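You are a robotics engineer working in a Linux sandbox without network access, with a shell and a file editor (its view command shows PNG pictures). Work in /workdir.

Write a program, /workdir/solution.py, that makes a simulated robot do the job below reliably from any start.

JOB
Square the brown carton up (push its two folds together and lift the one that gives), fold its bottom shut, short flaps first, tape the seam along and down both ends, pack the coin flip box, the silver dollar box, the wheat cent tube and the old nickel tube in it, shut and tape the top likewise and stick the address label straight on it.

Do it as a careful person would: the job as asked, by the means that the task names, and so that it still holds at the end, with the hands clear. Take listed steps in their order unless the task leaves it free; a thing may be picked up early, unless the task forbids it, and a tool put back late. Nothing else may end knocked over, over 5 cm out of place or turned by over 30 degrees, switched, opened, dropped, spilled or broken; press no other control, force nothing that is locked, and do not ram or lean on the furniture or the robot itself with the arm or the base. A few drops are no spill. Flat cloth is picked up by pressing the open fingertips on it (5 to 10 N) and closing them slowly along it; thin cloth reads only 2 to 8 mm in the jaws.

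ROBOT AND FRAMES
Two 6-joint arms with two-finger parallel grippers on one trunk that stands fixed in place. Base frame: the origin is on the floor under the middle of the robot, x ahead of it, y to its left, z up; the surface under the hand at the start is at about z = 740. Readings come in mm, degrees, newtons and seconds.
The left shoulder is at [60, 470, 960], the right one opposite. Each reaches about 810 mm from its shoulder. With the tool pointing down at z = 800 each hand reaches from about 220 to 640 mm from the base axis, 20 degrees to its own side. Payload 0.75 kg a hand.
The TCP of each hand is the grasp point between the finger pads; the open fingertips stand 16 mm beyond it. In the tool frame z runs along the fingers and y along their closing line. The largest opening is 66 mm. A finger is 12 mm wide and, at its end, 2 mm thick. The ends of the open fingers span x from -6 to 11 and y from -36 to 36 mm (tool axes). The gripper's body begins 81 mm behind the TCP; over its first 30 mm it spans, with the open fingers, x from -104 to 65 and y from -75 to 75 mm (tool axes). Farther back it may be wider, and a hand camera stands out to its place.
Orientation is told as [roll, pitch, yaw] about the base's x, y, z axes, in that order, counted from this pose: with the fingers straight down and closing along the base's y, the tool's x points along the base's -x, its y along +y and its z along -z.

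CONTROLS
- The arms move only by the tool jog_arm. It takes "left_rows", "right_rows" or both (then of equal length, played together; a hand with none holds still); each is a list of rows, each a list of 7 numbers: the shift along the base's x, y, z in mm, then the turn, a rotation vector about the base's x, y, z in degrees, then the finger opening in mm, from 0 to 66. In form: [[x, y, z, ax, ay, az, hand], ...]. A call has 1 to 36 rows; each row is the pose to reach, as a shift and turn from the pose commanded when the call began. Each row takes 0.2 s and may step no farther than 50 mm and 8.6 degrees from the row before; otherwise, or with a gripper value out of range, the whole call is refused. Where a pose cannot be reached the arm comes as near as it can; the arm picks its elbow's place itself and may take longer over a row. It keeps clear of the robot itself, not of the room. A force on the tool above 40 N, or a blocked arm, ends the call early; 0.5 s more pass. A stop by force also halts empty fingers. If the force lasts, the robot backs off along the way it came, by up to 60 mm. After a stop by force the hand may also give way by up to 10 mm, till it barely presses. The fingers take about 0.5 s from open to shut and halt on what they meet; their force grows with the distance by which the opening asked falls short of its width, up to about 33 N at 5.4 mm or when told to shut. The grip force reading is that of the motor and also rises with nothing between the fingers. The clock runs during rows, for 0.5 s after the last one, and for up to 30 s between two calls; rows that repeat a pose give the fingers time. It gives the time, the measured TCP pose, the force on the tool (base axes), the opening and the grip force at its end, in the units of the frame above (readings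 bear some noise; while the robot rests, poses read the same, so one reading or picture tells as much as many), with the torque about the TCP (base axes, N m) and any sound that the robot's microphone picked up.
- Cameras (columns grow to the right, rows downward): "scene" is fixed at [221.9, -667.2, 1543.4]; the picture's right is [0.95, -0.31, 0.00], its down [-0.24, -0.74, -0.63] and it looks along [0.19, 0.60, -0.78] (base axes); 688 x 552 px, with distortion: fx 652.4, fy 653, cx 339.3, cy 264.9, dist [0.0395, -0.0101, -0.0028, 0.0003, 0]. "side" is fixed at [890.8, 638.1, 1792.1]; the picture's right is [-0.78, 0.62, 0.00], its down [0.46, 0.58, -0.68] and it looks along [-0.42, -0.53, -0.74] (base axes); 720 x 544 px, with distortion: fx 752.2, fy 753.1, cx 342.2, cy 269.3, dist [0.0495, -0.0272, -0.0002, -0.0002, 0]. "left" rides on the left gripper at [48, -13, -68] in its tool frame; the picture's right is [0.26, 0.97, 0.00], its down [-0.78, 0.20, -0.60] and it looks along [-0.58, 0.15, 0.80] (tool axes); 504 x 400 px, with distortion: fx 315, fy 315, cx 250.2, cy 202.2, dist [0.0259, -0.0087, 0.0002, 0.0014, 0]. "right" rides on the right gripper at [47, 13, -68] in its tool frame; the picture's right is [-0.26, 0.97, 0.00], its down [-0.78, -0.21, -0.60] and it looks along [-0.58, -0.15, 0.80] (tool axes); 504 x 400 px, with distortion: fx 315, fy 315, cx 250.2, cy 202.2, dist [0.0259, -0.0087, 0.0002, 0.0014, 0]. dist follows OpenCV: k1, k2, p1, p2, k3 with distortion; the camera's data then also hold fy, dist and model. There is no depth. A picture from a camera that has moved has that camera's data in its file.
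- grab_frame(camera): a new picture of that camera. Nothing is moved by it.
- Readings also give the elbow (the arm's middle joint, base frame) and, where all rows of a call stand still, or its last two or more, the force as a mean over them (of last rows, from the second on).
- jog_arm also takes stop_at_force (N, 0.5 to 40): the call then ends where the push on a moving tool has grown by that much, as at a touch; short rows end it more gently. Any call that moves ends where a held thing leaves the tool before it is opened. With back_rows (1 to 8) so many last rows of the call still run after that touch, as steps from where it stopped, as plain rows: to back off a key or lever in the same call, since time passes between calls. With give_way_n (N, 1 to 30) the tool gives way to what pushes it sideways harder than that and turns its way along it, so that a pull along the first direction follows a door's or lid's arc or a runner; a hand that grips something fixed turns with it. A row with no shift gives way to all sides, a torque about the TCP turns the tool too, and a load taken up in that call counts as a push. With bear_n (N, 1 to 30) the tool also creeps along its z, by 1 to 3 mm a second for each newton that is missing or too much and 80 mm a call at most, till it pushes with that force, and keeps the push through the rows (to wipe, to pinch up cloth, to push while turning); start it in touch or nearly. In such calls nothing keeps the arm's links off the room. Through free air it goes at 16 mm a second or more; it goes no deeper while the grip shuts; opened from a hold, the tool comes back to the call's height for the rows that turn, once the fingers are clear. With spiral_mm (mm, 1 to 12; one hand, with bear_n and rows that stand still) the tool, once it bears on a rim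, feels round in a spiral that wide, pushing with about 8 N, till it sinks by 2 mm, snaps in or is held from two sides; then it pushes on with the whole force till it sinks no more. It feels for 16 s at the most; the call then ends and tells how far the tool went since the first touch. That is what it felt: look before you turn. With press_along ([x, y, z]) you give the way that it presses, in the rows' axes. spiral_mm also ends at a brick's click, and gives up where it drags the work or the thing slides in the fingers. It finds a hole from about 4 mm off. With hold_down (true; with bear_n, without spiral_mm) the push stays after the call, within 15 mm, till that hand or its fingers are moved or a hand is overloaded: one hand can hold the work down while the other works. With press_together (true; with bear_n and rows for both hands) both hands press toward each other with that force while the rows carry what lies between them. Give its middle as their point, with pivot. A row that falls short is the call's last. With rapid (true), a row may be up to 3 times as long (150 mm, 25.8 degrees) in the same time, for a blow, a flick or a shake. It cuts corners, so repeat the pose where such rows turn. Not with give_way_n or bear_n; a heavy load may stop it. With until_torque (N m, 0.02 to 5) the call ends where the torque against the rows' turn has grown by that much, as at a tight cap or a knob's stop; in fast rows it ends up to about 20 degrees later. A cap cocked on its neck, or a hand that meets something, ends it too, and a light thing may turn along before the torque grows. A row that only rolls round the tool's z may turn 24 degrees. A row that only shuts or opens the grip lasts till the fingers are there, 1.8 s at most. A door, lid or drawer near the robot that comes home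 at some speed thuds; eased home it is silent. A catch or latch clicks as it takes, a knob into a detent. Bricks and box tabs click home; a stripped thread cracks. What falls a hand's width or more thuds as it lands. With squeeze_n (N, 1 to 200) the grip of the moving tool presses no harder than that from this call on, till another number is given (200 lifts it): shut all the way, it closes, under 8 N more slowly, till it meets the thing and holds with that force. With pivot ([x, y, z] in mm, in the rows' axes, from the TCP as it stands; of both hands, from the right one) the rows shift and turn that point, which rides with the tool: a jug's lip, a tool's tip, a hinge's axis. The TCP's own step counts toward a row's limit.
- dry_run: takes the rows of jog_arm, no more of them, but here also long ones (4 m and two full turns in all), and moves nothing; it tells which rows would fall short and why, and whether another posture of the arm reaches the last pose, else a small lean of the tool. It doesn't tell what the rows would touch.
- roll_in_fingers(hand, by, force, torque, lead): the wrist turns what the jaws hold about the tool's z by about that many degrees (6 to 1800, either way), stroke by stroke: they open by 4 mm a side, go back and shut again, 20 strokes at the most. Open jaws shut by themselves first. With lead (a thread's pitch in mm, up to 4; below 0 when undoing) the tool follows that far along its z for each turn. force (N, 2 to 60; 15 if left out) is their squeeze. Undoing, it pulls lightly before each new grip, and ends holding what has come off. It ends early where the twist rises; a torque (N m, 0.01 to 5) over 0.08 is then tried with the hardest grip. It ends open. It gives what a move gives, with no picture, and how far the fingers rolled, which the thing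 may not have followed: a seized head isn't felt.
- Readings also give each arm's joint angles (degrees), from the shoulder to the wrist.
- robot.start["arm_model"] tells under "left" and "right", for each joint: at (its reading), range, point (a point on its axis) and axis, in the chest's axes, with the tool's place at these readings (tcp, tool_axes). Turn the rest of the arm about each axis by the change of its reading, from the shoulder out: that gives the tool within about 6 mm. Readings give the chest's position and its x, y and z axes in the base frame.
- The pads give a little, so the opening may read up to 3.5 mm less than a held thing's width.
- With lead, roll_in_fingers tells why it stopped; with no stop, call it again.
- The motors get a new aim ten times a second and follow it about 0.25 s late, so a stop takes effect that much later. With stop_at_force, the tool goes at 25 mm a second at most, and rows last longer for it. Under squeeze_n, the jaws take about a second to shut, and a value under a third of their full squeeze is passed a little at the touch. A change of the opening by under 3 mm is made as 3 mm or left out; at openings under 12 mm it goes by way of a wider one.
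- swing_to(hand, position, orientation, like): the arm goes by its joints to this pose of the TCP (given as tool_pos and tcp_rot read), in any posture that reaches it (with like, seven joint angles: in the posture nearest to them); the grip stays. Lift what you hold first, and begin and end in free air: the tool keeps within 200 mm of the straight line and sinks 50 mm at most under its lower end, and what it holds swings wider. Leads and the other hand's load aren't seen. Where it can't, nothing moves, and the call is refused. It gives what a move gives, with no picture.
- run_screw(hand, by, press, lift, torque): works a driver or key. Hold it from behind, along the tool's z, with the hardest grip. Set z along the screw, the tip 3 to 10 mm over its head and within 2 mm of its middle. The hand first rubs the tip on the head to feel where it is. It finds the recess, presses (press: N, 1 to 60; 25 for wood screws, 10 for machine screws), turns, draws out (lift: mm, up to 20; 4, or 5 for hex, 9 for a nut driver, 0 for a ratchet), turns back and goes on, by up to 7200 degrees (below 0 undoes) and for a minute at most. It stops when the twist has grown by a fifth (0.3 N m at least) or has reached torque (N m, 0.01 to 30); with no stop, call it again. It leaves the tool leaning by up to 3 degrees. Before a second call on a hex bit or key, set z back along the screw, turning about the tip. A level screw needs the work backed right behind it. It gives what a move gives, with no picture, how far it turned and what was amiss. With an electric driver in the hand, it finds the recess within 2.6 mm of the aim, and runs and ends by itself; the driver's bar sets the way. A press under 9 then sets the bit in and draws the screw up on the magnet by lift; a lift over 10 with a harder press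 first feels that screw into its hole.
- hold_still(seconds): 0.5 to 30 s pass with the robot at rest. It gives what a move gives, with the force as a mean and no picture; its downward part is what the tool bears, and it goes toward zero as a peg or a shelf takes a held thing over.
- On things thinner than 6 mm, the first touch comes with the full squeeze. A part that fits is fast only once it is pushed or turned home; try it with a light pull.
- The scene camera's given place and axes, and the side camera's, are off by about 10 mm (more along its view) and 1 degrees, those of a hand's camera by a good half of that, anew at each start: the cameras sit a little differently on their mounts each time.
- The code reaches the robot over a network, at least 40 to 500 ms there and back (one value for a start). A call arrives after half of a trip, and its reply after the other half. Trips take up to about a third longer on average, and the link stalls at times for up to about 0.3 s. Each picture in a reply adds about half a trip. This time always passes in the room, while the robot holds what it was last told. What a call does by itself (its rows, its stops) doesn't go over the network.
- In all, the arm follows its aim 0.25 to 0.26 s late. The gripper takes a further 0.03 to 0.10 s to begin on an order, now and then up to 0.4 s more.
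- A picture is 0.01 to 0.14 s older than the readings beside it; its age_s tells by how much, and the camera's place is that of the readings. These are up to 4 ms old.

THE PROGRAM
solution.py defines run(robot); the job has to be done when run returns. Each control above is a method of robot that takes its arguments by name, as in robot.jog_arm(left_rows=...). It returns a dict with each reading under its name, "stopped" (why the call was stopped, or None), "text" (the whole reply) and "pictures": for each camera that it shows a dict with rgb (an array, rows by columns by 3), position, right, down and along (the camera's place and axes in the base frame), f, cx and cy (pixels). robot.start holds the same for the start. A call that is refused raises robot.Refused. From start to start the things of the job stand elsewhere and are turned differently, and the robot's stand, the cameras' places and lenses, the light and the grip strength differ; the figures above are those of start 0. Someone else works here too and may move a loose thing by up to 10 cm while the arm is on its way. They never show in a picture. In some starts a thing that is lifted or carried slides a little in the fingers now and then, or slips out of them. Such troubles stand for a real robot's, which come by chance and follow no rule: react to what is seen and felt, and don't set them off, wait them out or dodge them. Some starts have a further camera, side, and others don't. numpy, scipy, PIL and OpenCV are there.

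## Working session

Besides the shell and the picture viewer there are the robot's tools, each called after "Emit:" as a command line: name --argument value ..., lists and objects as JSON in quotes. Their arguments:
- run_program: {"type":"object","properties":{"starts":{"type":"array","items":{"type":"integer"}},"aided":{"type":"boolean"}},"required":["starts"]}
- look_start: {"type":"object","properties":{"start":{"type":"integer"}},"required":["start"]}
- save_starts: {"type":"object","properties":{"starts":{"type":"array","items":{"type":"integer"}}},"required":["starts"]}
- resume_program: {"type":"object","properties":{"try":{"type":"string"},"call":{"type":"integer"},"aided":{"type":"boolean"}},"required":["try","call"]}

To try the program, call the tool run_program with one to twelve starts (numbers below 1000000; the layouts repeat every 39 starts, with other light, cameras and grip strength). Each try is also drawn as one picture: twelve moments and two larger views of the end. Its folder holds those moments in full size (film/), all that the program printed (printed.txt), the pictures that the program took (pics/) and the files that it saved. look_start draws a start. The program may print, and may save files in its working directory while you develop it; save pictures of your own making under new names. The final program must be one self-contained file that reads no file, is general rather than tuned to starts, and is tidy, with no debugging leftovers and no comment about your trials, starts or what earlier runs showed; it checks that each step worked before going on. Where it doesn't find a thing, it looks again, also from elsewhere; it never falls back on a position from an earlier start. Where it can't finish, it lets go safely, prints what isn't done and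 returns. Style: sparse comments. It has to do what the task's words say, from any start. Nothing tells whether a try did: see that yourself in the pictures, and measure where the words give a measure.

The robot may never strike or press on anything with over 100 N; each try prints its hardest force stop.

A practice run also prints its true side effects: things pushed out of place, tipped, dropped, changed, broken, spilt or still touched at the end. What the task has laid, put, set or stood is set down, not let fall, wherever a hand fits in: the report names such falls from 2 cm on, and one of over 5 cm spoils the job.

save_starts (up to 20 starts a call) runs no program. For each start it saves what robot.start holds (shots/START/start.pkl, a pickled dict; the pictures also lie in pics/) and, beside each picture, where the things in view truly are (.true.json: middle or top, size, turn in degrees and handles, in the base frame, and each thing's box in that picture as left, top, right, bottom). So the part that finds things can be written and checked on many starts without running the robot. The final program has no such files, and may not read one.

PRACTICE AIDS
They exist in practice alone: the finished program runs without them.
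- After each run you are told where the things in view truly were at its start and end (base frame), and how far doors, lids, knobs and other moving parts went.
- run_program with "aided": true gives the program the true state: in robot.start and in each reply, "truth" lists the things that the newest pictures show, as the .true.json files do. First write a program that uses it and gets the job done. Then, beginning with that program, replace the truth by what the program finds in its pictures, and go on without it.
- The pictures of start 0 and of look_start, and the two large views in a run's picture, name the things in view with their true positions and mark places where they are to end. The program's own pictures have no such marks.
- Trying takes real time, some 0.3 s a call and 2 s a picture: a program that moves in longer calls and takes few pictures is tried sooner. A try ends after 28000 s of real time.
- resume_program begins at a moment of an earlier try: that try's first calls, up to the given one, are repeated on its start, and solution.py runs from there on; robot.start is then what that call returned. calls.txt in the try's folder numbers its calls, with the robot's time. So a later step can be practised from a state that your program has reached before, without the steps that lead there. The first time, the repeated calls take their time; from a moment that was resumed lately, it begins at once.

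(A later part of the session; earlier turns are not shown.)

```bash
cd /workdir; cat src/a_base.py
```

```text
"""Makes up the carton, packs it, tapes it shut and labels it. Units: mm, degrees, newtons."""
from collections import namedtuple
from contextlib import suppress

import cv2
import numpy as np
from scipy.spatial.transform import Rotation

TABLE = 740.0
DEG = np.pi / 180
X, Y, Z = np.eye(3)
NONE = np.zeros(3)


class Failed(Exception):
    """A step did not come off."""


class Slipped(Failed):
    """What a hand held has left it."""


# ---------------------------------------------------------------- geometry

def vec(*values):
    return np.array(values, float)


def norm(v):
    return np.linalg.norm(v, axis=-1)


def unit(v):
    return v / norm(v)[..., None]


def sin(a):
    return np.sin(a * DEG)


def cos(a):
    return np.cos(a * DEG)


def wrap(a, period=360):
    return (a + period / 2) % period - period / 2


def heading(azimuth):
    return vec(cos(azimuth), sin(azimuth), 0)


def azimuth_of(v):
    return np.arctan2(v[1], v[0]) / DEG


def level(p, z=0.0):
    return vec(p[0], p[1], z)


def about(axis, angle):
    """Rotation about the x (0), y (1) or z (2) axis; the angle may be an array."""
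    i, j = (axis + 1) % 3, (axis + 2) % 3
    R = np.zeros(np.shape(angle) + (3, 3))
    R[..., axis, axis] = 1
    R[..., i, i] = R[..., j, j] = cos(angle)
    R[..., j, i] = sin(angle)
    R[..., i, j] = -sin(angle)
    return R


def turned(v):
    return Rotation.from_rotvec(v, degrees=True).as_matrix()


def turn_of(R):
    return Rotation.from_matrix(R).as_rotvec(degrees=True)


def pointing(z, y):
    """Tool axes with the fingers along z, closing along y."""
    z = unit(z)
    y = unit(y - z * (z @ y))
    return np.stack([np.cross(y, z), y, z], 1)


def leaning(azimuth, tilt, spin=0):
    """Tool axes with the fingers tilted from straight down toward an azimuth."""
    return about(2, azimuth) @ about(1, 180 - tilt) @ about(2, spin)


Block = namedtuple('Block', 'centre axes half')


def block(foot, azimuth, size):
    """An upright cuboid, given by the middle of its underside."""
    return Block(foot + size[2] / 2 * Z, about(2, azimuth), vec(*size) / 2)


# ---------------------------------------------------------------- arms

DOWN = leaning(0, 0)
OPEN = 66.0
TIP = vec(-5, 0, 16)
RANGES = np.array([(-175, 175), (-104, 70), (20, 178), (-175, 175), (6, 126), (-175, 175)], float)
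UPPER_ARM, FOREARM, HAND = vec(60, 0, 300), 300.0, 200.0
SAG = vec(.13, .13, .1, .65, .42, 1.8)  # degrees for each N m of the arm's own weight
GIVE = vec(.76, .21, .21, .9, .43, 2)  # degrees for each N m that the tool is to exert
STICTION = vec(.07, .14, .1, .12, .14, .18)
PARKED = {'left': vec(-8, -9, 89, -3, 85, 70), 'right': vec(-17, -27, 116, 13, 70, -110)}
FINGER_BALLS = 10
NOTHING = np.zeros((0, 4))

# A pose of the tool with its opening and the force (or force and torque) that it is to exert.
Way = namedtuple('Way', 'p R width push', defaults=(None, NONE))


def touch(point, R, width=0, push=NONE, tip=TIP):
    return Way(point - R @ tip, R, width, push)


def shifted(way, by, **changes):
    return way._replace(p=way.p + by, **changes)


def wrench(push):
    return np.r_[push, np.zeros(6 - len(push))]


def slack(q):
    """Degrees left to the nearest joint limit or singular posture."""
    if q is None:
        return -99.0
    return min((q - RANGES[:, 0]).min(), (RANGES[:, 1] - q).min())


class Arm:
    def __init__(self, name, side, reply):
        self.name, self.side = name, side
        self.shoulder = vec(60, 470 * side, 960)
        self.mirror = vec(-side, 1, 1, -side, 1, -side)
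        self.offset = np.zeros(6)  # true less read joint angles
        self.held, self.grasped = NOTHING, 0  # balls round what is carried, in tool axes, and its width
        self.width = OPEN
        self.idle = True  # free to make room for the other arm
        self.take(reply)
        self.rest_here()

    def take(self, reply):
        self.opening = reply[self.name + '_width']
        self.read_pose = (vec(*reply[self.name + '_tool_pos']),
                          Rotation.from_euler('xyz', reply[self.name + '_tcp_rot'], degrees=True).as_matrix() @ DOWN)
        q = np.delete(reply[self.name + '_joint angles'], 2) * self.mirror
        finer = self.solve(*self.read_pose)
        self.read = finer if finer is not None and abs(finer - q).max() < 0.4 else q

    def rest_here(self):
        self.sense, self.trim, self.push = np.zeros((3, 6))
        self.goal, self.sent = self.q, self.aim(self.q, self.sense, self.push)
        self.in_step = False  # whether the commanded pose is known exactly

    @property
    def q(self):
        return self.read + self.offset

    @property
    def pose(self):
        return self.links(self.q)[:2]

    @property
    def way(self):
        return Way(*self.links(self.goal)[:2], self.width, self.push)

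    @property
    def tip(self):
        p, R = self.pose
        return p + R @ TIP

    def links(self, q):
        """Tool point, tool axes, elbow, wrist and joint axes for one or many postures."""
        R, axes = np.eye(3), []
        for joint, axis in enumerate((2, 1, 1, 2, 1, 2)):
            R = R @ about(axis, q[..., joint])
            axes.append(R[..., axis])
            if joint == 1:
                elbow = self.shoulder + R @ UPPER_ARM
        wrist = elbow + FOREARM * axes[3]
        return wrist + HAND * axes[5], R, elbow, wrist, np.array(axes)

    def solve(self, p, R):
        w = p - HAND * R[:, 2] - self.shoulder
        upper, crank = norm(UPPER_ARM), np.arctan2(UPPER_ARM[0], UPPER_ARM[2]) / DEG
        c = (w @ w - upper ** 2 - FOREARM ** 2) / (2 * upper * FOREARM)
        if abs(c) > 1:
            return None
        elbow = np.arccos(c) / DEG
        rise = (np.arctan2(norm(w[:2]), w[2]) - np.arctan2(FOREARM * sin(elbow), upper + FOREARM * c)) / DEG
        M = (about(2, azimuth_of(w)) @ about(1, rise + elbow)).T @ R
        return vec(azimuth_of(w), rise - crank, elbow + crank, azimuth_of(M[:, 2]),
                   np.arccos(np.clip(M[2, 2], -1, 1)) / DEG, azimuth_of(vec(-M[2, 0], M[2, 1])))

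    def weight(self, q):
        """Torques of the arm's own weight on its joints."""
        _, R, elbow, wrist, axes = self.links(q)
        pivots = np.array([self.shoulder] * 2 + [elbow] + [wrist] * 3)
        masses = ((1, .8, self.shoulder + .68 * (elbow - self.shoulder)), (2, .8, elbow + .35 * (wrist - elbow)),
                  (3, .12, elbow + .85 * (wrist - elbow)), (4, .3, wrist + 40 * R[:, 2]),
                  (5, .75, wrist + R @ vec(-12, 0, 100)))
        return sum((np.arange(6) <= joint) * (np.cross(at - pivots, -9.81e-3 * kg * Z) * axes).sum(1)
                   for joint, kg, at in masses)

    def aim(self, q, sense, push):
        """What to command so that the soft, sticky joints come to q while the tool exerts a push."""
        p, _, elbow, wrist, axes = self.links(q)
        exerted = (np.cross(axes, p - np.array([self.shoulder] * 2 + [elbow] + [wrist] * 3)) @ push[:3]
                   + axes @ push[3:]) / 1000
        weight = self.weight(q)
        friction = STICTION + .07 * abs(weight) * vec(0, 1, 1, 0, 0, 0)
        return q + self.trim - self.offset - SAG * weight + GIVE * exerted + sense * friction

    def balls(self, q, width, loaded=True):
        """Centres and radii of balls that cover the fingers, the hand, its load and the arm."""
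        fingers = [(x, s * (width / 2 + y), z, r) for s in (-1, 1) for x, y, z, r in
                   ((1, 1, 10, 7), (2, 3, -5, 11), (1, 6, -25, 18), (-14, 10, -52, 18), (16, 10, -52, 18))]
        body = [(0, s * (width / 2 + 14), -74, 22) for s in (-1, 1)]
        body += [(x, y, -97, 21) for x in (-10, 10) for y in (-60, -30, 0, 30, 60)]
        body += [(-13, 0, -125, 32), (-86, -6, -125, 30), (-86, 6, -125, 30), (-55, 0, -132, 22),
                 (53, -13 * self.side, -92, 16), (0, 0, -160, 36), (0, 0, -200, 38)]
        local = np.vstack([fingers, body, self.held[:None if loaded else 0]])
        p, R, elbow, wrist, _ = self.links(q)
        along = vec(0, .2, .4, .6, .8)[:, None]
        centres = [p[..., None, :] + local[:, :3] @ np.swapaxes(R, -1, -2),
                   elbow[..., None, :] + along * (wrist - elbow)[..., None, :],
                   self.shoulder + (along + .1) * (elbow - self.shoulder)[..., None, :]]
        return np.concatenate(centres, -2), np.r_[local[:, 3], 52, 46, 40, 36, 38, [44] * 5]


class Rig:
    """Both arms, and the blocks that they have to keep clear of."""

    def __init__(self, robot):
        self.robot = robot
        self.left, self.right = Arm('left', 1, robot.start), Arm('right', -1, robot.start)
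        self.arms = (self.left, self.right)
        self.heard = ''
        self.chance = np.random.default_rng(0)
        self.things = {'table': [block(vec(600, 0, TABLE - 200), 0, (1200, 2400, 200))],
                       'room': [block(vec(-50, 0, 635), 0, (450, 1300, 200)),
                                block(vec(400, -1000, 600), 0, (1600, 360, 1200))]}

    def call(self, control, **arguments):
        try:
            reply = getattr(self.robot, control)(**arguments)
        except self.robot.Refused as refusal:
            raise Failed(f'{control} was refused: {refusal}')
        if 'left_tool_pos' in reply:
            for arm in self.arms:
                arm.take(reply)
        self.heard += reply.get('heard') or ''
        return reply

    def other(self, arm):
        return self.right if arm is self.left else self.left

    def gaps(self, points, ignore=()):
        """Signed distance from each point to the nearest thing."""
        centre, axes, half = map(np.array, zip(*[b for name, blocks in self.things.items() if name not in ignore
                                                 for b in blocks]))
        local = (points @ np.hstack(axes)).reshape(points.shape[:-1] + (-1, 3)) - (centre[:, None] @ axes)[:, 0]
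        d = abs(local) - half
        return (norm(np.maximum(d, 0)) + np.minimum(d.max(-1), 0)).min(-1)

    def room(self, arm, postures, width, ignore=(), fingers=True, alone=False):
        """Least distance from the arm to anything else, for each posture."""
        centres, radii = arm.balls(postures, width)
        free = (self.gaps(centres, ignore) - radii)[:, 0 if fingers else FINGER_BALLS:-5].min(1)
        return free if alone else np.minimum(free, self.apart(arm, postures) - 20)

    def apart(self, arm, postures):
        """Least distance to the other arm, for each posture."""
        other = self.other(arm)
        (centres, radii), (theirs, sizes) = arm.balls(postures, arm.width), other.balls(other.goal, other.width)
        return (norm(centres[..., None, :] - theirs) - sizes - radii[:, None]).min((1, 2))

    def ease(self, arm, ways, ignore=('carton',), fingers=False, held=NOTHING):
        """How comfortably a run of poses can be taken: 1 with room to spare, under 0 not at all."""
        postures = [arm.solve(w.p, w.R) for w in ways]
        least = min(slack(q) for q in postures)
        if least < 0:
            return max(least / 20 - 0.5, -1)
        postures = np.array(postures)
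        if any(abs(a - b).max() > 100 + norm(turn_of(v.R @ w.R.T)) for a, b, v, w in zip(postures, postures[1:], ways, ways[1:])):
            return -1.0
        kept, arm.held = arm.held, held
        room = self.room(arm, postures, max(w.width or 0 for w in ways), ignore, fingers, alone=True).min()
        arm.held = kept
        return min(1, least / 10, (postures[:, 2].min() - 22) / 25, room / 20)

    def route(self, arm, target):
        """Postures to pass through on a free way to the target."""
        ends = np.array([arm.goal, target])
        at_ends = self.room(arm, ends, arm.width) - 2

        def spare(stops):
            legs = zip([arm.goal] + stops, stops + [target])
            q = np.vstack([np.linspace(a, b, int(abs(a - b)[:3].max() / 2 + abs(a - b)[3:].max() / 6) + 2)
                           for a, b in legs])
            gone = np.r_[0, np.cumsum(norm(np.diff(arm.links(q)[0], axis=0)))]
            wanted = np.minimum(25, np.minimum(at_ends[0] + gone / 4, at_ends[1] + (gone[-1] - gone) / 4))
            return (self.room(arm, q, arm.width) - wanted).min()

        def raised(q, by):
            p, R = arm.links(q)[:2]
            return arm.solve(p + by * Z, R)

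        tries = [[]] + [[raised(ends.mean(0), by)] for by in (60, 130)]
        tries += [[raised(arm.goal, a), raised(target, b)] for a in (50, 120) for b in (50, 120)]
        best, most = [], -np.inf
        for n in range(700):
            if n < len(tries):
                stops = tries[n]
            else:
                base = best if len(best) == 2 and n % 2 else np.linspace(*ends, 4)[1:3] - vec(0, 20, 0, 0, 0, 0)
                spread = vec(12, 12, 15, 30, 20, 40) * self.chance.uniform(0.2, 1.3)
                stops = [q + spread * self.chance.normal(size=6) for q in base]
            if all(slack(q) > 0 for q in stops):
                margin = spare(stops)
                if margin > most:
                    best, most = stops, margin
                if margin >= 0:
                    break
        if most < -15:
            raise Failed(f'no free way for the {arm.name} arm')
        return best + [target]

    def travel(self, arm, way, rest=0):
        """Goes to a pose through free air."""
        target = way if isinstance(way, np.ndarray) else arm.solve(way.p, way.R)
        if slack(target) < 0:
            raise Failed(f'the {arm.name} arm cannot reach that far')
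        if self.other(arm).idle and self.apart(arm, target[None]) < 100:
            self.park(self.other(arm))
        arm.trim = np.zeros(6)
        self.play({arm: self.joint_steps(arm, self.route(arm, target))}, rest)
        if not arm.in_step or norm(arm.pose[0] - arm.way.p) > 9 or abs(arm.q - arm.goal).max() > 20:
            self.swing(arm, arm.goal)

    def park(self, *arms):
        for arm in arms or self.arms:
            if abs(arm.goal - PARKED[arm.name]).max() > 1:
                self.travel(arm, PARKED[arm.name], rest=2)
            arm.idle = True

    def joint_steps(self, arm, stops):
        steps = []
        for a, b in zip([arm.goal] + stops, stops):
            p, R = arm.links(np.linspace(a, b, 21))[:2]
            turn = norm(turn_of(R[1:] @ np.swapaxes(R[:-1], 1, 2))).max()
            n = int(max(abs(a - b).max() / 8, 20 * turn / 7, 20 * norm(np.diff(p, axis=0)).max() / 35)) + 1
            steps += [(q, arm.width, np.zeros(6)) for q in np.linspace(a, b, n + 1)[1:]]
        return steps

    def move(self, arm, *ways, **options):
        self.move_both({arm: ways}, **options)

    def move_both(self, runs, step=25, turn=6, rest=1, **options):
        """Goes in straight lines from pose to pose, the arms in step with each other."""
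        steps = {arm: [] for arm in runs}
        at = {arm: arm.way for arm in runs}
        for ways in zip(*runs.values()):
            to = {arm: Way(w.p, w.R, at[arm].width if w.width is None else w.width, wrench(w.push))
                  for arm, w in zip(runs, ways)}
            n = int(max(max(norm(b.p - a.p) / step, norm(turn_of(b.R @ a.R.T)) / turn, norm((b.push - a.push)[:3]) / 3)
                        for a, b in zip(at.values(), to.values())) + 0.999) or 1
            for arm in runs:
                a, b = at[arm], to[arm]
                for k in np.arange(1, n + 1) / n:
                    q = arm.solve(a.p + k * (b.p - a.p), turned(k * turn_of(b.R @ a.R.T)) @ a.R)
                    if slack(q) < -3 or abs(q - (steps[arm][-1][0] if steps[arm] else arm.goal)).max() > 90:
                        raise Failed(f'the {arm.name} arm cannot follow that line')
                    steps[arm].append((q, b.width, a.push + k * (b.push - a.push)))
            at = to
        self.play(steps, rest, **options)

    def grip(self, arm, width, **options):
        self.move(arm, arm.way._replace(width=width), rest=2, **options)
        return arm.opening

    def play(self, steps, rest=0, **options):
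        """Sends rows of (posture, opening, push), split so that none is too long."""
        count = max(map(len, steps.values())) + rest
        last = {arm: (arm.goal, arm.sense, arm.sent) for arm in steps}
        rows = []
        for i in range(count):
            row, parts = {}, 1
            for arm, run in steps.items():
                q, width, push = run[min(i, len(run) - 1)]
                sense = np.clip(last[arm][1] + (q - last[arm][0]) / 0.15, -1, 1)
                row[arm] = (q, sense, arm.aim(q, sense, push), width, push)
                p, R = arm.links(np.array([last[arm][2], row[arm][2]]))[:2]
                parts = max(parts, int(max(norm(p[1] - p[0]) / 45, norm(turn_of(R[1] @ R[0].T)) / 8)) + 1)
            for k in np.arange(1, parts + 1) / parts:
                rows.append({arm: (*r[:2], last[arm][2] + k * (r[2] - last[arm][2]), *r[3:]) for arm, r in row.items()})
            last = row
        for first in range(0, len(rows), 36):
            batch = rows[first:first + 36]
            arguments = {}
            for arm in steps:
                p, R = arm.links(np.array([arm.sent] + [row[arm][2] for row in batch]))[:2]
                widths = [row[arm][3] for row in batch]
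                arguments[arm.name + '_rows'] = np.c_[p[1:] - p[0], turn_of(R[1:] @ R[0].T), widths].tolist()
            reply = self.call('jog_arm', **arguments, **options)
            for arm in steps:
                arm.goal, arm.sense, arm.sent, arm.width, arm.push = batch[-1][arm]
                arm.idle = False
            self.check(reply, list(steps))

    def check(self, reply, arms):
        """Raises if a move was stopped or fell short, or if a hand has lost its load."""
        stopped = reply['stopped'] or ''
        short = 'out of reach' in reply['text'] and any(norm(arm.pose[0] - arm.way.p) > 15 for arm in arms)
        emptied = [arm for arm in arms if len(arm.held) and (arm.opening < arm.grasped / 2 - 2
                                                              or 'left the tool' in stopped and arm.name in stopped)]
        for arm in arms if stopped or short else ():
            arm.rest_here()
            if arm.opening > arm.width + 5 and not len(arm.held):
                arm.width = arm.opening
        for arm in emptied:
            arm.held = NOTHING
        if emptied:
            raise Slipped('the load has slipped out of the fingers')
        if stopped or short:
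            raise Failed(stopped or 'the arm fell short of its way')

    def swing(self, arm, q):
        """A short move by the joints, after which the commanded pose is known exactly."""
        sense, push = np.sign(q - arm.goal), np.zeros(6)
        sent = arm.aim(q, sense, push)
        p, R = arm.links(sent)[:2]
        self.call('swing_to', hand=arm.name, position=p.tolist(), like=np.insert(sent * arm.mirror, 2, 0).tolist(),
                  orientation=Rotation.from_matrix(R @ DOWN).as_euler('xyz', degrees=True).tolist())
        arm.goal, arm.sense, arm.sent, arm.push, arm.in_step = q, sense, sent, push, True

    def settle(self, arm):
        """Takes out what is left between the wanted and the measured pose."""
        for _ in range(3):
            p, R = arm.pose
            if norm(p - arm.way.p) < 2.5 and norm(turn_of(R @ arm.way.R.T)) < 1.5:
                return
            short = arm.goal - arm.q
            arm.trim = np.clip(arm.trim + 0.7 * short, -2, 2)
            arm.sense = np.clip(arm.sense + short / 0.3, -1, 1)
            self.play({arm: [(arm.goal, arm.width, arm.push)]}, rest=1)
```

```bash
cd /workdir; sed -n 1,54p src/d_ways.py; sed -n 88,310p src/d_ways.py
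```

```text
# ---------------------------------------------------------------- the hands' ways

class Flap:
    """A flap of the standing carton; its angle is 0 when it stands up and 90 when it is shut."""

    def __init__(self, hinge, inward, angle):
        self.hinge, self.inward, self.angle = hinge, inward, angle

    def out(self, angle):
        return Z * cos(angle) + self.inward * sin(angle)

    def back(self, angle, radius):
        return self.hinge + radius * self.out(angle) - 1.75 * self.out(angle + 90)


class Box:
    """The standing carton: x, y, azimuth of its left end, shear, and the left, right, near and far flap's angles."""

    def __init__(self, pose, height):
        self.pose, self.height = np.array(pose, float), height
        x, y, self.azimuth, self.shear = pose[:4]
        self.rim = vec(x, y, height)
        self.along, self.across = heading(self.azimuth), heading(self.azimuth - 90)
        end, side = heading(self.azimuth + 90 - self.shear), 75 * heading(self.azimuth - self.shear)
        self.left = Flap(self.rim + 110 * self.along - 4 * Z, -end, pose[4])
        self.right = Flap(self.rim - 110 * self.along - 4 * Z, end, pose[5])
        self.near = Flap(self.rim - side, self.across, pose[6])
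        self.far = Flap(self.rim + side, -self.across, pose[7])

    def at(self, along, across=0, up=0):
        return self.rim + along * self.along + across * self.across + up * Z

    def sheared(self, shear):
        """The carton with another shear and its near wall where it is."""
        return Box(np.r_[(self.near.hinge + 75 * heading(self.azimuth - shear))[:2], self.azimuth, shear, self.pose[4:]], self.height)

    @property
    def block(self):
        top = self.height + 3 + 75 * max(0, cos(self.pose[4:]).max())
        return block(level(self.rim, TABLE), self.azimuth, (226, 156, top - TABLE))


def looking(arm, target, distance, azimuth, dip):
    """Where the hand's camera sees a point beyond its fingertips."""
    R = leaning(azimuth, 68 - dip)
    return Way(target - R @ (distance * vec(-.38, .1 * arm.side, .92) + vec(47.5, -13 * arm.side, -68)), R)


def dragging_ways(point, shift, facing, force):
    return [touch(point + by, leaning(facing, 10), OPEN, push) for by, push in (
        (90 * Z, NONE), (8 * Z, NONE), (NONE, -force * Z), (shift + 4 * unit(shift), force * (0.4 * unit(shift) - Z)),
        (shift, NONE), (shift + 90 * Z, NONE))]


    for by_left, by_right in ((3 * Z - 15 * a, 15 * Z + 10 * a), (90 * Z - 40 * a, 50 * Z + 30 * a)):
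        ways.append((shifted(ways[17][0], by_left, push=NONE), shifted(ways[17][1], by_right, push=NONE)))
    return [list(run) for run in zip(*ways)]


def standing_ways(pose, box, twist):
    """Ways to pinch the lying carton by its uppermost bottom flap, and to stand it on its top flaps at a place."""
    x, y, azimuth, shear = pose
    t = heading(azimuth + 90)
    R = pointing(heading(azimuth + 90 + twist), -Z)
    p = vec(x, y, TABLE + 2) + 150 * (heading(azimuth) * cos(shear) + Z * sin(shear)) - 100 * t
    before = Way(p - 25 * R[:, 2] - 22 * t + 7 * Z, turned(-25 * heading(azimuth + twist)) @ R, 44)
    reach = [shifted(before, 70 * Z), before, Way(p, R, 44)]
    end = box.near.hinge + 52 * Z
    spin = (box.azimuth - azimuth) % 360 - 360
    middle = end + 30 * t + 85 * Z

    def carried(point, pitch, turn):
        return Way(point, about(2, turn) @ turned(-pitch * heading(azimuth)) @ R, 0, 0.9 * Z)

    carry = [carried(p + 55 * Z + k * (middle - p - 55 * Z) + 48 * sin(180 * k) * Z, 90 * k, 0) for k in np.linspace(0, 1, 7)]
    carry += [carried(0.5 * (middle + end) + 42 * Z, 90, spin / 2), carried(end + 75 * Z, 90, spin)]
    return reach, carry + [carried(end + 25 * Z, 90, spin), carried(end, 90, spin)._replace(push=NONE)]


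def short_fold_ways(box, flap):
    """Ways to pinch a short flap, and to bend it in, first pinched and then under one fingertip.

    The pushes point down, so that the light carton is pressed on the table and not shoved along it."""
    side, aside = np.sign(flap.inward @ box.along), 15 * box.across

    def axes(angle):
        return pointing(-flap.out(angle), side * flap.out(angle + 90))

    def push(angle):
        return 9.5 * (0.15 * cos(angle) * flap.inward - Z) / (sin(angle) + 0.15 * cos(angle) ** 2)

    def pinched(angle, radius, width, force=NONE):
        return Way(flap.hinge + aside + radius * flap.out(angle), axes(angle), width, force)

    def pressed(angle, tilt, width, lean=0):
        R = turned(-lean * box.along) @ axes(tilt)
        return touch(flap.back(angle, 44) + aside, R, width, push(angle), tip=vec(0, -side * width / 2, 16))

    start = min(flap.angle, 41)
    bend = [pinched(a, 60, 0, -3 * Z + (push(45) + 3 * Z) * np.clip((a - 25) / 20, 0, 1))
            for a in np.linspace(start, 45, int((45 - start) / 4) + 2)[1:]]
    bend += [pressed(*row) for row in ((47, 43, 13), (49, 41, 16), (51, 39, 20), (54, 34, 25), (57, 29, 30),
                                       (60, 24, 35), (63, 19, 40), (68, 15, 44), (73, 11, 44, 2), (78, 7, 44, 4),
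                                       (83, 3, 44, 6), (88, 0, 44, 8))]
    bend += [pressed(a, 0, 44, 10) for a in (93, 99, 104, 110, 115, 115)]
    away = pressed(90, 0, 44, 10)._replace(push=NONE)
    return [pinched(start, 110, 48), pinched(start, 60, 48)], bend + [away, shifted(away, 85 * Z)]


def crease_ways(box, flap):
    """Ways to straddle a short wall, to squeeze its flap against it so that the crease sets, and to let go."""
    R = turned(-10 * box.along) @ pointing(-Z, flap.inward * np.sign(flap.inward @ box.along))

    def at(inward, up, width, force=0):
        return Way(flap.hinge + 15 * box.across + inward * flap.inward + up * Z - 16 * R[:, 2], R, width, -force * Z)

    return ([at(10, 100, 60), at(10, 25, 60), at(10, -5, 60, 3), at(10, -28, 60, 6)],
            [at(8, -28, width, 6) for width in (50, 40, 32, 26, 20)], [at(8, -28, 50, 4), at(8, 0, 50), at(8, 94, 50)])


def corner(box, flap, angle, width=0, push=NONE, back=0):
    """The left hand at the left corner of a long flap."""
    tilt = 50 if box.height > UPRIGHT else 40
    z = -box.along * sin(tilt) - flap.out(angle) * cos(tilt)
    return Way(flap.hinge + 77 * box.along + 61 * flap.out(angle) - back * z,
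               pointing(z, np.cross(box.along, flap.out(angle))), width, push)


def near_flap_ways(box):
    """The left hand bends the near flap half way, and the right one takes over and presses it shut."""
    flap, R = box.near, leaning(box.azimuth - 90, 20)

    def pressed(angle, share=1):
        return touch(flap.back(angle, 50) - 45 * box.along, R, 0, -share * 8 / sin(angle) * Z)

    start = min(flap.angle, 45)
    return ([corner(box, flap, start, 36, back=back) for back in (80, 0)],
            [corner(box, flap, a, 0, -5 * Z) for a in np.linspace(start, 50, int((50 - start) / 5) + 2)[1:]],
            [shifted(pressed(50, 0), 90 * Z), pressed(40, 0), pressed(50, 0.5), pressed(52)],
            [corner(box, flap, 50, 25, back=back) for back in (0, 0, 0, 70)], [pressed(a) for a in range(55, 91, 5)])


def far_flap_ways(box):
    """The left hand bends the far flap shut and ends with a fingertip on each side of the seam."""
    flap = box.far

    def pressed(angle, tilt, width):
        level_hand = corner(box, flap, 0)
        tip = level_hand.p + level_hand.R @ vec(7, 0, 16) - flap.hinge
        R = corner(box, flap, tilt).R
        side = np.sign(R[:, 1] @ flap.out(tilt + 90))
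        return touch(flap.back(angle, tip[2]) + (tip @ box.along) * box.along, R, width,
                     -400 / tip[2] / sin(angle) * Z, tip=vec(7, -side * width / 2, 16))

    start = min(flap.angle, 50)
    bend = [corner(box, flap, a, 0, -3 * Z + (pressed(55, 55, 0).push + 3 * Z) * np.clip((a - 35) / 20, 0, 1))
            for a in np.linspace(start, 55, int((55 - start) / 5) + 2)[1:]]
    bend += [pressed(55 + i, 55 - 5 * i, max(13, 6 + 6 * i)) for i in range(1, 8)]
    bend += [pressed(65 + 5 * i, max(0, 15 - 4 * i), 50) for i in range(6)]
    return [corner(box, flap, start, 36, back=back) for back in (80, 0)], bend + [bend[-1]._replace(push=-18 * Z)]


def side_hold_ways(box, hold, along, turn):
    """The left hand goes from the seam to the far flap, out of the roller's way."""
    R = leaning(box.azimuth + turn, 55 if box.height > UPRIGHT else 42)
    on = touch(box.at(along, 60, 2), R, 13, tip=vec(7, 0, 16))
    return [hold._replace(push=NONE), Way(hold.p + 25 * Z + 15 * box.along, R=hold.R, width=30),
            shifted(on, 35 * Z + 20 * box.along), shifted(on, 10 * Z), on._replace(push=-18 * Z)]


GUN_WEIGHT = 3.8 * Z
GUN_DIP = 46  # held level, the gun would sag by an amount that depends on the grip
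DIPPED = gun_grip(vec(0, GUN_DIP))
GUN_READY = vec(-15, -4, 105, 0, 79, 0)


def gun_grasp(pose, twist):
    return Way(level(pose, 769) + about(2, pose[2]) @ GUN_GRIP.p, about(2, pose[2] + twist) @ GUN_GRIP.R, 50)


def gun_lifting_ways(grasp, back):
    """Ways on which the gun is drawn back and then, with its nose on the table, swivels in the rising fingers."""
    nose = vec(192, 0, -27)
    arc = nose - about(1, np.linspace(0, GUN_DIP - 3, 5)) @ nose - back * X
    return [shifted(grasp, x * grasp.R[:, 0] + z * Z, width=0, push=0.7 * GUN_WEIGHT)
            for x, _, z in [NONE, *arc, arc[-1] + 60 * Z]]


def gun_balls(grip):
    points = np.vstack([circle(vec(128, 24, 0), 28, 6)[:, 0], [(185, 0, 0), (222, -22, 0), (-35, 0, 0)]])
    return np.c_[(points - grip.p) @ grip.R, [32] * 6 + [28, 28, 20]]


def tape_ways(box, grip, lean=0):
    """Runs of the gun: to the right end, up it and along the seam, on and down the left end, the cut, away."""
    def roller(along, up, angle, ahead=0, below=0):
        u = box.along * cos(angle) + Z * sin(angle)
        G = np.stack([u, np.cross(u, box.across), -box.across], 1) @ about(1, lean)
        lever, force = G @ (ROLLER - grip.p), ahead * box.along - below * Z
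        torque = np.cross(lever, force) + np.cross(G @ (vec(100, 18, 0) - grip.p), GUN_WEIGHT)
        return Way(box.at(along, 0, up + 2) - lever, G @ grip.R, 0, np.r_[force + GUN_WEIGHT, torque])

    return [[roller(*row) for row in run] for run in (
        ((-170, 55, -55), (-155, -35, -55)),
        ((-128, -35, -55), (-128, -35, -55, 6), (-128, -35, -55, 6), (-128, -15, -55, 6), (-128, 0, -55, 4, -2),
         (-128, 12, -55, 2, -2), (-124, 24, -58), (-108, 24, -65), (-108, 14, -65), (-108, 14, -65, 0, 6),
         (-60, 14, -68, 1, 6), (20, 14, -70, 1, 6)),
        ((60, 14, -85, 1, 6), (100, 14, -105, 1, 6), (108, 14, -110, 1, 5), (118, 16, -115, 0, 2), (132, 12, -128),
         (132, -5, -146), (122, -8, -146), (115, -8, -146, -4.5), (115, -8, -146, -4.5), (115, -28, -146, -4.5)),
        ((115, -41, -146, -4.5), (115, -41, -146, -4.5), (117, -41, -127, -4.5), (140, -40, -125)),
        ((170, -38, -130), (190, 10, -120), (160, 90, -100), (-60, 90, -70)))]


def flip_ways(box, quarters=0):
    """Left and right ways: gripped off its middle by both end walls, the carton swings over as it is lifted."""
    _, x, z = about(0, -90 * quarters) @ vec(0, -35, 9) + (86, 76)[quarters % 2] * Z
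    path = [(x, 220, 0, 40), (x, z, 0, 30), (x, z, 0, 0), (x, z), (x, z), (x / 2 - 52, 135), (-90, 160), (-95, 170)]
    path += [(137 * sin(a) - 85, 137 * cos(a) - 3, min(13, 17 - a / 7)) for a in range(-5, 56, 5)]
    path += [(34, 74, 8), (34, 74, 0, 0), (34, 74, 0, 30), (34, 200, 0, 50)]

    def tip(end, R, across, up, force=13, gap=0):
        return touch(box.at(end * (112 + gap), across, TABLE + up - box.height), R, 0,
                     -end * force * box.along + 0.45 * Z * (force > 0))

    return [[tip(end, leaning(box.azimuth + turn, 60), *row) for row in path] for end, turn in ((1, 150), (-1, -35))]


def good_grasp(pose, azimuth, tilt):
    """A grasp on a good (x, y, azimuth, height, size), the fingers leaning along it with their tips past its middle."""
    R, size = leaning(azimuth, tilt), pose[4:]
    tips = vec(pose[0], pose[1], pose[3] + max(size[2] - 22 + tilt / 4, 7)) + size[0] * tilt / 160 * heading(azimuth)
    return touch(tips, R, min(OPEN, size[1] + 18), tip=vec(0, 0, 16))


def hovering(grasp):
    """A pose above a grasp from which the hand's camera sees the good."""
    return shifted(grasp, 100 * (Z - level(grasp.R[:, 2])))


def packing_way(box, size, along, base):
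    """The right hand with a good at its place in the carton, leaning so that it fits between the flaps."""
    R = turned(along / 4 * box.across) @ leaning(box.azimuth - 90, 25)
    tips = box.at(along, 40, TABLE + 6 + base + max(size[2] - 16, 7) + abs(along) / 7 - box.height)
    return touch(tips, R, 0, Z, tip=vec(0, 0, 16))


LABEL_ACROSS = -24


def label_way(point, azimuth, dip, twist, width):
    """The left hand with its jaws above and below the edge of the label, twisted about their closing line."""
    R = pointing(heading(azimuth) * cos(dip) - Z * sin(dip), Z) @ about(1, twist)
    return touch(point, R, width, tip=vec(1, 0, 0))


def peeling_ways(feeder, twist):
    """Runs of the left hand: to the feeder, round the label's free end, shut on it, and up with it."""
    return [[label_way(level(feeder, TABLE + 75 + up) + (inward - 57) * heading(feeder[2]), feeder[2], 30, twist, width)
             for inward, up, width in run] for run in (((-55, 70, 36),), ((-44, 8, 36), (3, 6, 36)), ((3, 10, 20), (3, 14, 0)),
                                                       ((3, 33, 0), (3, 78, 0), (-34, 138, 0)))]


def labelling_ways(box, dip, twist):
    """The label hangs from the left hand, meets the carton with its free end, and is laid down from there."""
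    return [label_way(box.at(along - 57, LABEL_ACROSS, up + 2), box.azimuth + 180, dip, twist, width) for along, up, width in (
        (75, 125, 0), (75, 86, 0), (90, 66, 0), (100, 45, 0), (105, 25, 0), (105, 25, 14), (130, 30, 14), (170, 80, 14))]


def dab_ways(box, along, across, force=8):
    on = touch(box.at(along, across, 2), leaning(box.azimuth - 90, 20), 0)
    return [shifted(on, 15 * Z), on, on._replace(push=-force * Z)]
```

```bash
cd /workdir; cat src/f_job.py; cat tools/sub.py tools/final.py tools/full.sh tools/res.sh tools/o.sh
```

```text
# ---------------------------------------------------------------- finding things

SURVEY = {
    'left': ((-43, -27, 137, -70, 31, 95), (-20, 28, 82, -64, 74, 41), (-2, 30, 80, -59, 74, 63),
             (-4, 18, 71, -65, 62, -85), (-7, -21, 107, -46, 89, -43), (-58, 17, 93, 68, 52, -57),
             (-61, -3, 121, 37, 72, -8), (-58, 5, 89, 50, 60, 118), (-55, 7, 92, 45, 29, 127)),
    'right': ((47, 20, 85, -39, 86, 30), (61, 18, 78, -37, 96, 37), (0, 20, 66, 35, 87, 52),
              (-14, -15, 105, 0, 100, 0), (27, 14, 90, -29, 25, -85), (-3, 28, 81, 67, 90, -40),
              (-28, -6, 120, 25, 100, -33), (3, -33, 142, 61, 46, -101))}

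# A thing's shape, the lowest and highest x, y and azimuth to try, the steps between, the least match, and its size.
Sought = namedtuple('Sought', 'shape low high step least size', defaults=[()])
SOUGHT = {'table edge': Sought(lying(TABLE_EDGE), (100, 0, -8), (400, 0, 8), (4, 1, .5), 15),
          'leaflet': Sought(lying(LEAFLET), (480, -520, -40), (860, 150, 40), (12, 16, 4), 20),
          'carton': Sought(lying(FLAT), (280, -460, -140), (660, 60, -40), (10, 10, 4), 7),
          'gun': Sought(lying(GUN, 769), (180, -820, -70), (660, -250, 100), (14, 14, 10), 15),
          'feeder': Sought(lying(FEEDER), (400, -120, -70), (780, 420, 70), (10, 10, 10), 15),
          'board': Sought(lying(BOARD), (230, -80, 0), (600, 460, 172), (14, 14, 8), 10)}
FALLEN = {name: [Sought(lying(part), (180, -330, 0, 745), (640, 500, 340, 745), (12, 12, 20, 4), 14, size)
                 for size, part in faces(*GOODS[name])] for name in GOODS}
SOUGHT.update({name: ways[0]._replace(low=(180, -180, 0, 745), high=(640, 500, 160, 745)) for name, ways in FALLEN.items()})


class Finder(Planner):
    def __init__(self, robot):
        super().__init__(robot)
        self.fixed_cameras = [name for name in robot.start['pictures'] if name not in ('left', 'right')]
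        self.fixes, self.woods = {}, {}
        self.fallen = set()
        self.sleeve = self.box = None
        self.quarters = 0  # turns that the carton has made since its bottom was taped

    def picture(self, name):
        return self.corrected(View(name, self.call('grab_frame', camera=name)['pictures'][name], self))

    def corrected(self, view):
        view.eye, view.axes = view.placed(self.fixes.get(view.name, np.zeros(12)))
        view.wood = self.woods.get(view.name, view.wood)
        return view

    def pictures(self, *arms):
        return [self.picture(name) for name in [arm.name for arm in arms] + self.fixed_cameras]

    def survey(self):
        """Shows the table to the cameras from many sides, calibrates arms and cameras by it and finds the things."""
        self.things['unseen'] = [block(vec(600, 0, TABLE), 0, (800, 1800, 100))]
        self.put('leaflet', vec(560, -200, 0))
        self.things['leaflet'] = [b._replace(half=b.half + 240 * Y) for b in self.things['leaflet']]
        for arm in self.arms:
            self.swing(arm, arm.goal + vec(0, -2, 1, 0, 0, 0))
        self.park()
        views = self.pictures(*self.arms)
        for arm in self.arms:
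            for posture in SURVEY[arm.name]:
                self.travel(arm, vec(*posture), rest=2)
                views.append(self.picture(arm.name))
            views += self.pictures()
            self.park(arm)
        tracks = feature_tracks(views)
        self.calibrate(views, tracks)
        tops = []
        for name, height in (('feeder', 815), ('coin flip box', 788), ('silver dollar box', 774)):
            found = self.seek(name, views)
            tops += [level(found.pose, height)] * int(found.match > SOUGHT[name].least)
        self.calibrate(views, tracks, tops)
        for arm in self.arms:
            arm.offset = self.fixes[arm.name][:6]
            arm.goal = arm.goal + arm.offset
        missing = [name for name in SOUGHT if not self.recognise(name, views)]
        for name in missing:
            self.locate(name, near=False)
        del self.things['unseen']

    def calibrate(self, views, tracks, tops=()):
        self.fixes = calibrate(views, tracks, tops)
        if 'left' not in self.fixes or 'right' not in self.fixes:
            raise Failed('a hand camera could not be calibrated')
        table = lattice(range(350, 600, 10), range(-600, 300, 10), [TABLE])
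        for name in {view.name for view in views}:
            own = [self.corrected(view) for view in views if view.name == name]
            self.woods[name] = np.median(np.vstack([v.rgb[v.pixels(table)][v.clear[v.pixels(table)] > 0] for v in own]), 0)
        for view in views:
            self.corrected(view).cache = {key: view.cache[key] for key in view.cache if not isinstance(key, tuple)}

    def seek(self, name, views, reach=None):
        found = []
        for shape, low, high, step, _, size in FALLEN[name] if name in self.fallen else [SOUGHT[name]]:
            low, high, step = np.array([low, high, step], float)
            if reach:
                low[:2], high[:2] = self.places[name][:2] - reach, self.places[name][:2] + reach
            best = search(views, shape, lattice(*map(np.arange, low, high + step / 2, step)), 0.6 * step)
            found.append(best._replace(pose=np.r_[best.pose, size]))
        return max(found, key=lambda f: f.match)

    def recognise(self, name, views, reach=None):
        found = self.seek(name, views, reach)
        if found.match < SOUGHT[name].least or name in GOODS and not shows(views, name, top_of(found.pose)):
            return False
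        self.put(name, found.pose)
        return True

    def view_from(self, arm, target, turn=0, distance=380, dip=52):
        """A picture of a point by a hand's camera, from the side of its own shoulder or turned from there."""
        facing = azimuth_of(target - arm.shoulder) + turn

        def way(choice):
            return looking(arm, target, distance + choice[2], facing + choice[0], choice[1])

        def parts(choice):
            yield self.ease(arm, [way(choice)], ignore=(), fingers=True, held=arm.held)
            yield self.room(arm, arm.solve(*way(choice)[:2])[None], arm.width)[0] / 30 if slack(arm.solve(*way(choice)[:2])) > 0 else -1

        choice, ease = cheapest(lattice(range(-40, 41, 10), dip + vec(-17, -7, 3, 13), (0, 60, 120)), parts,
                                lambda c: abs(c[0]) / 100 + abs(c[1] - dip) / 100 + c[2] / 400)
        if ease <= 0:
            return []
        if abs(arm.solve(*way(choice)[:2]) - arm.goal).max() > 12 or not arm.idle:
            arm.width = arm.width if len(arm.held) else OPEN
            self.travel(arm, way(choice), rest=2)
        arm.idle = True
        return [self.picture(arm.name)]

    def looks(self, target, arms, distance=380, right_turn=0):
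        """Views of a point, more and from further sides each time that they are asked for."""
        views = []
        for turns, farther in (((-22, 22), 0), ((50, -50), 100), ((0, 75), 200)):
            for arm in arms:
                for turn in turns[len(arms) - 1:]:
                    views += self.view_from(arm, target, turn * arm.side + right_turn * (arm is self.right),
                                            distance + farther + 150 * (arm is not arms[-1]))
            views += self.pictures()
            yield views

    def locate(self, name, near=True):
        sought = SOUGHT[name]
        target = level(self.places[name] if near else np.mean([sought.low, sought.high], 0), TABLE + 20)
        arm = self.left if target[1] > 0 else self.right
        for i, views in enumerate(self.looks(target, [arm], 420)):
            if self.recognise(name, views, 130 if near and i == 0 else None):
                return self.places[name]
        raise Failed(f'the {name} is not to be seen')

    def still_there(self, name, *arms):
        """Looks from where the hands are, and tells whether a thing lies where it was seen last."""
        before = self.places[name]
        if not self.recognise(name, self.pictures(*arms), 130):
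            self.locate(name)
            return False
        now = self.places[name]
        return norm(now[:2] - before[:2]) < 12 and abs(wrap(now[2] - before[2], 90 if name in GOODS else 360)) < 8

    def see_carton(self, stands=False):
        """Finds the carton as it lies, flat or opened, and tells instead whether it stands, if that may be."""
        middle = level(self.sleeve, TABLE + 75)
        self.things['carton'] = [block(level(middle, TABLE), self.sleeve[2], (330, 250, 160))]
        if stands:
            self.things['carton'].append(block(level(self.place, TABLE), 0, (330, 330, 250)))
        for i, views in enumerate(self.looks(middle, self.arms, 430)):
            shifts = np.arange(-50 - 50 * i, 51 + 50 * i, 10)
            found = search(views, sleeve, self.sleeve * (1, 1, 1, 0) + lattice(
                shifts, shifts, range(-12 - 8 * i, 13 + 8 * i, 4), range(2, 125, 6)), (6, 6, 2.5, 4))
            upright = stands and fit_box(views, upright_flaps(self.place, UPSIDE_DOWN), 140, False)
            if upright and upright.match > max(found.match, LEAST_MATCH):
                self.note_box(upright.pose, UPSIDE_DOWN)
                return
            if found.pose[3] < 6 and self.recognise('carton', views):
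                return self.note_flat()
            if found.match > LEAST_MATCH:
                x, y, azimuth, shear = self.sleeve = found.pose
                centre = vec(x, y, TABLE) + 75 * cos(shear) * heading(azimuth)
                self.places['carton'] = np.r_[(vec(x, y, 0) + 75 * heading(azimuth))[:2], azimuth]
                self.things['carton'] = [block(centre, azimuth, (224 + 150 * abs(cos(shear)), 246, 4 + 150 * sin(shear)))]
                return
        raise Failed('the carton is not to be seen')

    def note_flat(self):
        pose = self.places['carton']
        self.sleeve = np.r_[(level(pose) - 75 * heading(pose[2]))[:2], pose[2], 0]

    def note_box(self, pose, height):
        self.box = Box(pose, height)
        self.things['carton'] = [self.box.block]

    def see_gun(self):
        """How the gun sits in the right hand, as the left hand on the seam sees it."""
        found = search([self.picture('left')], held_gun(*self.right.pose), lattice(range(-35, 26, 5), range(10, 76, 2)), (3, 1.2))
        say('  gun in hand', found.pose, found.match)
        return found

    def see_box(self, expected, arms=None, taped=False):
        """The standing carton, sought round the place where it should be and with the flaps that it should have."""
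        self.things['carton'] = [expected.block]
        for i, views in enumerate(self.looks(expected.at(0, 0, -10), arms or self.arms, right_turn=62 * taped)):
            for reach in (40, 130)[i > 0:]:
                found = fit_box(views, expected, reach, taped)
                if found.match > LEAST_MATCH + 3 * (reach == 40) - i:
                    self.note_box(found.pose, expected.height)
                    return views
        raise Failed('the carton is not to be seen')

    def see_roll(self):
        """Finds the carton with its bottom taped, on whichever side it rests."""
        middle = level(self.box.rim, TABLE + 100)
        self.things['carton'] = [block(level(middle, TABLE), self.box.azimuth, (250, 250, 175))]
        grid = self.box.pose[:3] + lattice(range(-130, 131, 10), range(-130, 131, 10), range(-40, 41, 5))
        for views in self.looks(middle, self.arms, 420):
            found = [search(views, rolled(quarters), grid, (6, 6, 3), keep=2) for quarters in range(4)]
            second, best = np.argsort([f.score for f in found])[-2:]
            if found[best].match > 11 and found[best].score > 1.4 * found[second].score:
                self.quarters, box = best, upright_flaps(found[best].pose, UPRIGHT)
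                if best == 2:
                    return self.note_box(fit_box(views, box, 10, False).pose, UPRIGHT)
                return self.note_box(shut(box).pose, UPSIDE_DOWN)
        raise Failed('the carton is not to be seen')

    def check_box(self, *arms, taped=False):
        """Raises if the cameras, from where they are, see the carton elsewhere than before."""
        found = fit_box(self.pictures(*arms), self.box, 120, taped)
        say('  check box', found.pose, found.match)
        if found.match > LEAST_MATCH and norm((found.pose - self.box.pose)[:3] * (1, 1, 2)) > 12:
            self.note_box(found.pose, self.box.height)
            raise Failed('the carton has been moved')

    def tape_shares(self):
        """Looks at the shut carton, and tells how much of the right end, the seam and the left end is taped."""
        views = self.see_box(shut(self.box), taped=True)
        box, shares = self.box, []
        for points, normal, arm in (([box.at(-112, 0, -d) for d in (12, 17, 22, 27)], -box.along, self.right),
                                    ([box.at(a, 0, 2) for a in range(-100, 101, 10)], Z, None),
                                    ([box.at(112, 0, -d) for d in (12, 17, 22, 27)], box.along, self.left)):
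            tint = tape_tint(views, box, np.array(points), normal)
            if arm and np.isnan(tint).any():
                turn = np.clip(wrap(azimuth_of(-normal) - azimuth_of(points[0] - arm.shoulder)), -70, 70)
                tint = tape_tint(views + self.view_from(arm, points[0], turn, 270, 40), box, np.array(points), normal)
            say('  tape', (100 * tint).round())
            shares.append(np.mean(~(tint < 0.12)))
        return shares

    def seen_inside(self, name):
        """Whether the right hand, from above the open carton, sees a good's colour in it."""
        views = self.view_from(self.right, self.box.at(0, 0, -90), dip=80)
        for view in views:
            view.wood = 0.6 * view.wood
        return shows(views, name, self.box.rim + lattice(range(-66, 67, 3), range(-99, 100, 3), [0]) @ about(2, self.box.azimuth - 90).T)

    def label_on_feeder(self):
        pose = self.places['feeder']
        spots = level(pose, TABLE + 75) + lattice((-10, 15, 40), (-34, 34), [0]) @ about(2, pose[2]).T
        white = [view.colour('white', 1)[view.pixels(spots)].mean() for view in self.pictures(self.left)]
        say('  label on feeder', white)
        return max(white) > 30

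    def see_label(self):
        """Where the label lies on the carton (along, across and turn), or None unless it lies flat."""
        views, box = self.see_box(self.box, taped=True), self.box
        found = search(views, lying(LABEL, box.height + 3), np.r_[box.pose[:3]] + lattice(
            range(-70, 71, 7), range(-70, 71, 7), range(-40, 41, 8)), (4, 4, 4))
        off = level(found.pose - box.pose[:3])
        say('  label', off @ box.along, off @ box.across, found.pose[2] - box.azimuth, found.match)
        return vec(off @ box.along, off @ box.across, found.pose[2] - box.azimuth) if found.match > 35 else None


LEAST_MATCH = 13


def top_of(pose):
    """Points all over the top of a good."""
    x, y, z = pose[4:]
    return level(pose, pose[3]) + lattice(np.arange(-x / 2, x / 2, 3), np.arange(-y / 2, y / 2, 3), [z]) @ about(2, pose[2]).T


def shows(views, name, points):
    """Whether a good's own colour is seen at some of these points."""
    say('  shows', name, [np.sum(view.colour(GOODS[name][0], 1)[view.pixels(points)] > 25) for view in views]) if len(views) == 1 else 0
    return any(np.sum(view.colour(GOODS[name][0], 1)[view.pixels(points)] > 25) >= 6 for view in views)


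def fit_box(views, expected, reach, taped):
    shape, loose = standing(expected.height, taped), vec(1, 1, 1, 1, *[not taped] * 4)
    shifts = np.arange(-reach, reach + 1, 10)
    grid = expected.pose + lattice(shifts, shifts, np.arange(-reach, reach + 1, 10) / 2, *[[0]] * 5)
    pose = search(views, shape, grid, vec(6, 6, 3, 3, 4, 4, 4, 4) * loose, keep=2).pose
    for i in () if taped else range(4, 8):
        scan = np.tile(pose, (64, 1))
        scan[:, i] = np.linspace(-30, 159, 64)
        surprise = np.minimum(1, ((scan[:, i] - expected.pose[i]) / 25) ** 2)
        pose = scan[(scores(views, shape, scan, 2) - 600 * surprise).argmax()]
    return search(views, shape, pose[None], vec(2, 2, 1, 1.5, 2, 2, 2, 2) * loose, keep=1)


def tape_tint(views, box, points, normal):
    """How much the carton's colour at points of the seam differs from that beside them; nan where unseen."""
    tint = np.full(len(points), np.nan)
    for view in views:
        rows, columns = view.pixels(points[:, None] + vec(-14, -8, 8, 14, -44, -38, 38, 44)[:, None] * box.across)
        colour = np.log(cv2.GaussianBlur(view.rgb, (0, 0), 0.8)[rows, columns] + 10.0)
        seen = view.clear[rows, columns].all(1) & (unit(view.eye - points) @ normal > 0.3)
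        change = np.median(colour[:, :4], 1) - np.median(colour[:, 4:], 1)
        tint = np.fmax(tint, np.where(seen & (change[:, 0] > -0.3), norm(change), np.nan))
    return tint
def sub(f,*pairs):
    f='/workdir/'+f; s=open(f).read()
    for a,b in zip(pairs[::2],pairs[1::2]):
        assert s.count(a)==1,(f,a,s.count(a)); s=s.replace(a,b)
    open(f,'w').write(s)
def cut(f,a,b,new):
    """replaces from the start of a up to the start of b"""
    f='/workdir/'+f; s=open(f).read(); assert s.count(a)==1,(f,a,s.count(a)); i=s.index(a); j=s.index(b,i+1) if b else len(s)
    open(f,'w').write(s[:i]+new+s[j:])
"""writes the self-contained solution.py"""
import re,glob,ast
src='\n\n'.join(open(f).read() for f in sorted(glob.glob('/workdir/src/[a-z]_*.py')))
lines=[l for l in src.split('\n') if not re.match(r'\s*say\(',l) and l.strip()!='z0 = right.tip[2]']
src='\n'.join(lines)
src=re.sub(r'except Failed as trouble:\n(\s+)(?!job\.)',r'except Failed:\n\1',src)
ast.parse(src); assert 'say(' not in src
open('/workdir/solution.py','w').write(src); print(len(lines),'lines')
cd /workdir; python3 tools/build.py
cat > solution.py <<X
import sys; sys.path.insert(0,'/workdir/dev')
from dev import *
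def run(robot):
    j=Dev(robot); ${3:-pass}; j.go(${1:-0},${2:-99})
X
# res.sh run state first last [python]
cd /workdir; python3 tools/build.py
cat > solution.py <<X
import sys; sys.path.insert(0,'/workdir/dev')
from dev import *
def run(robot):
    j=resume(robot,'$1','$2'); ${5:-pass}; j.go($3,$4)
X
for d in /workdir/runs/$1_*; do echo "--- $d"; tail -n ${2:-200} $d/out.txt | tr -s ' ' | cut -c1-200; done
```

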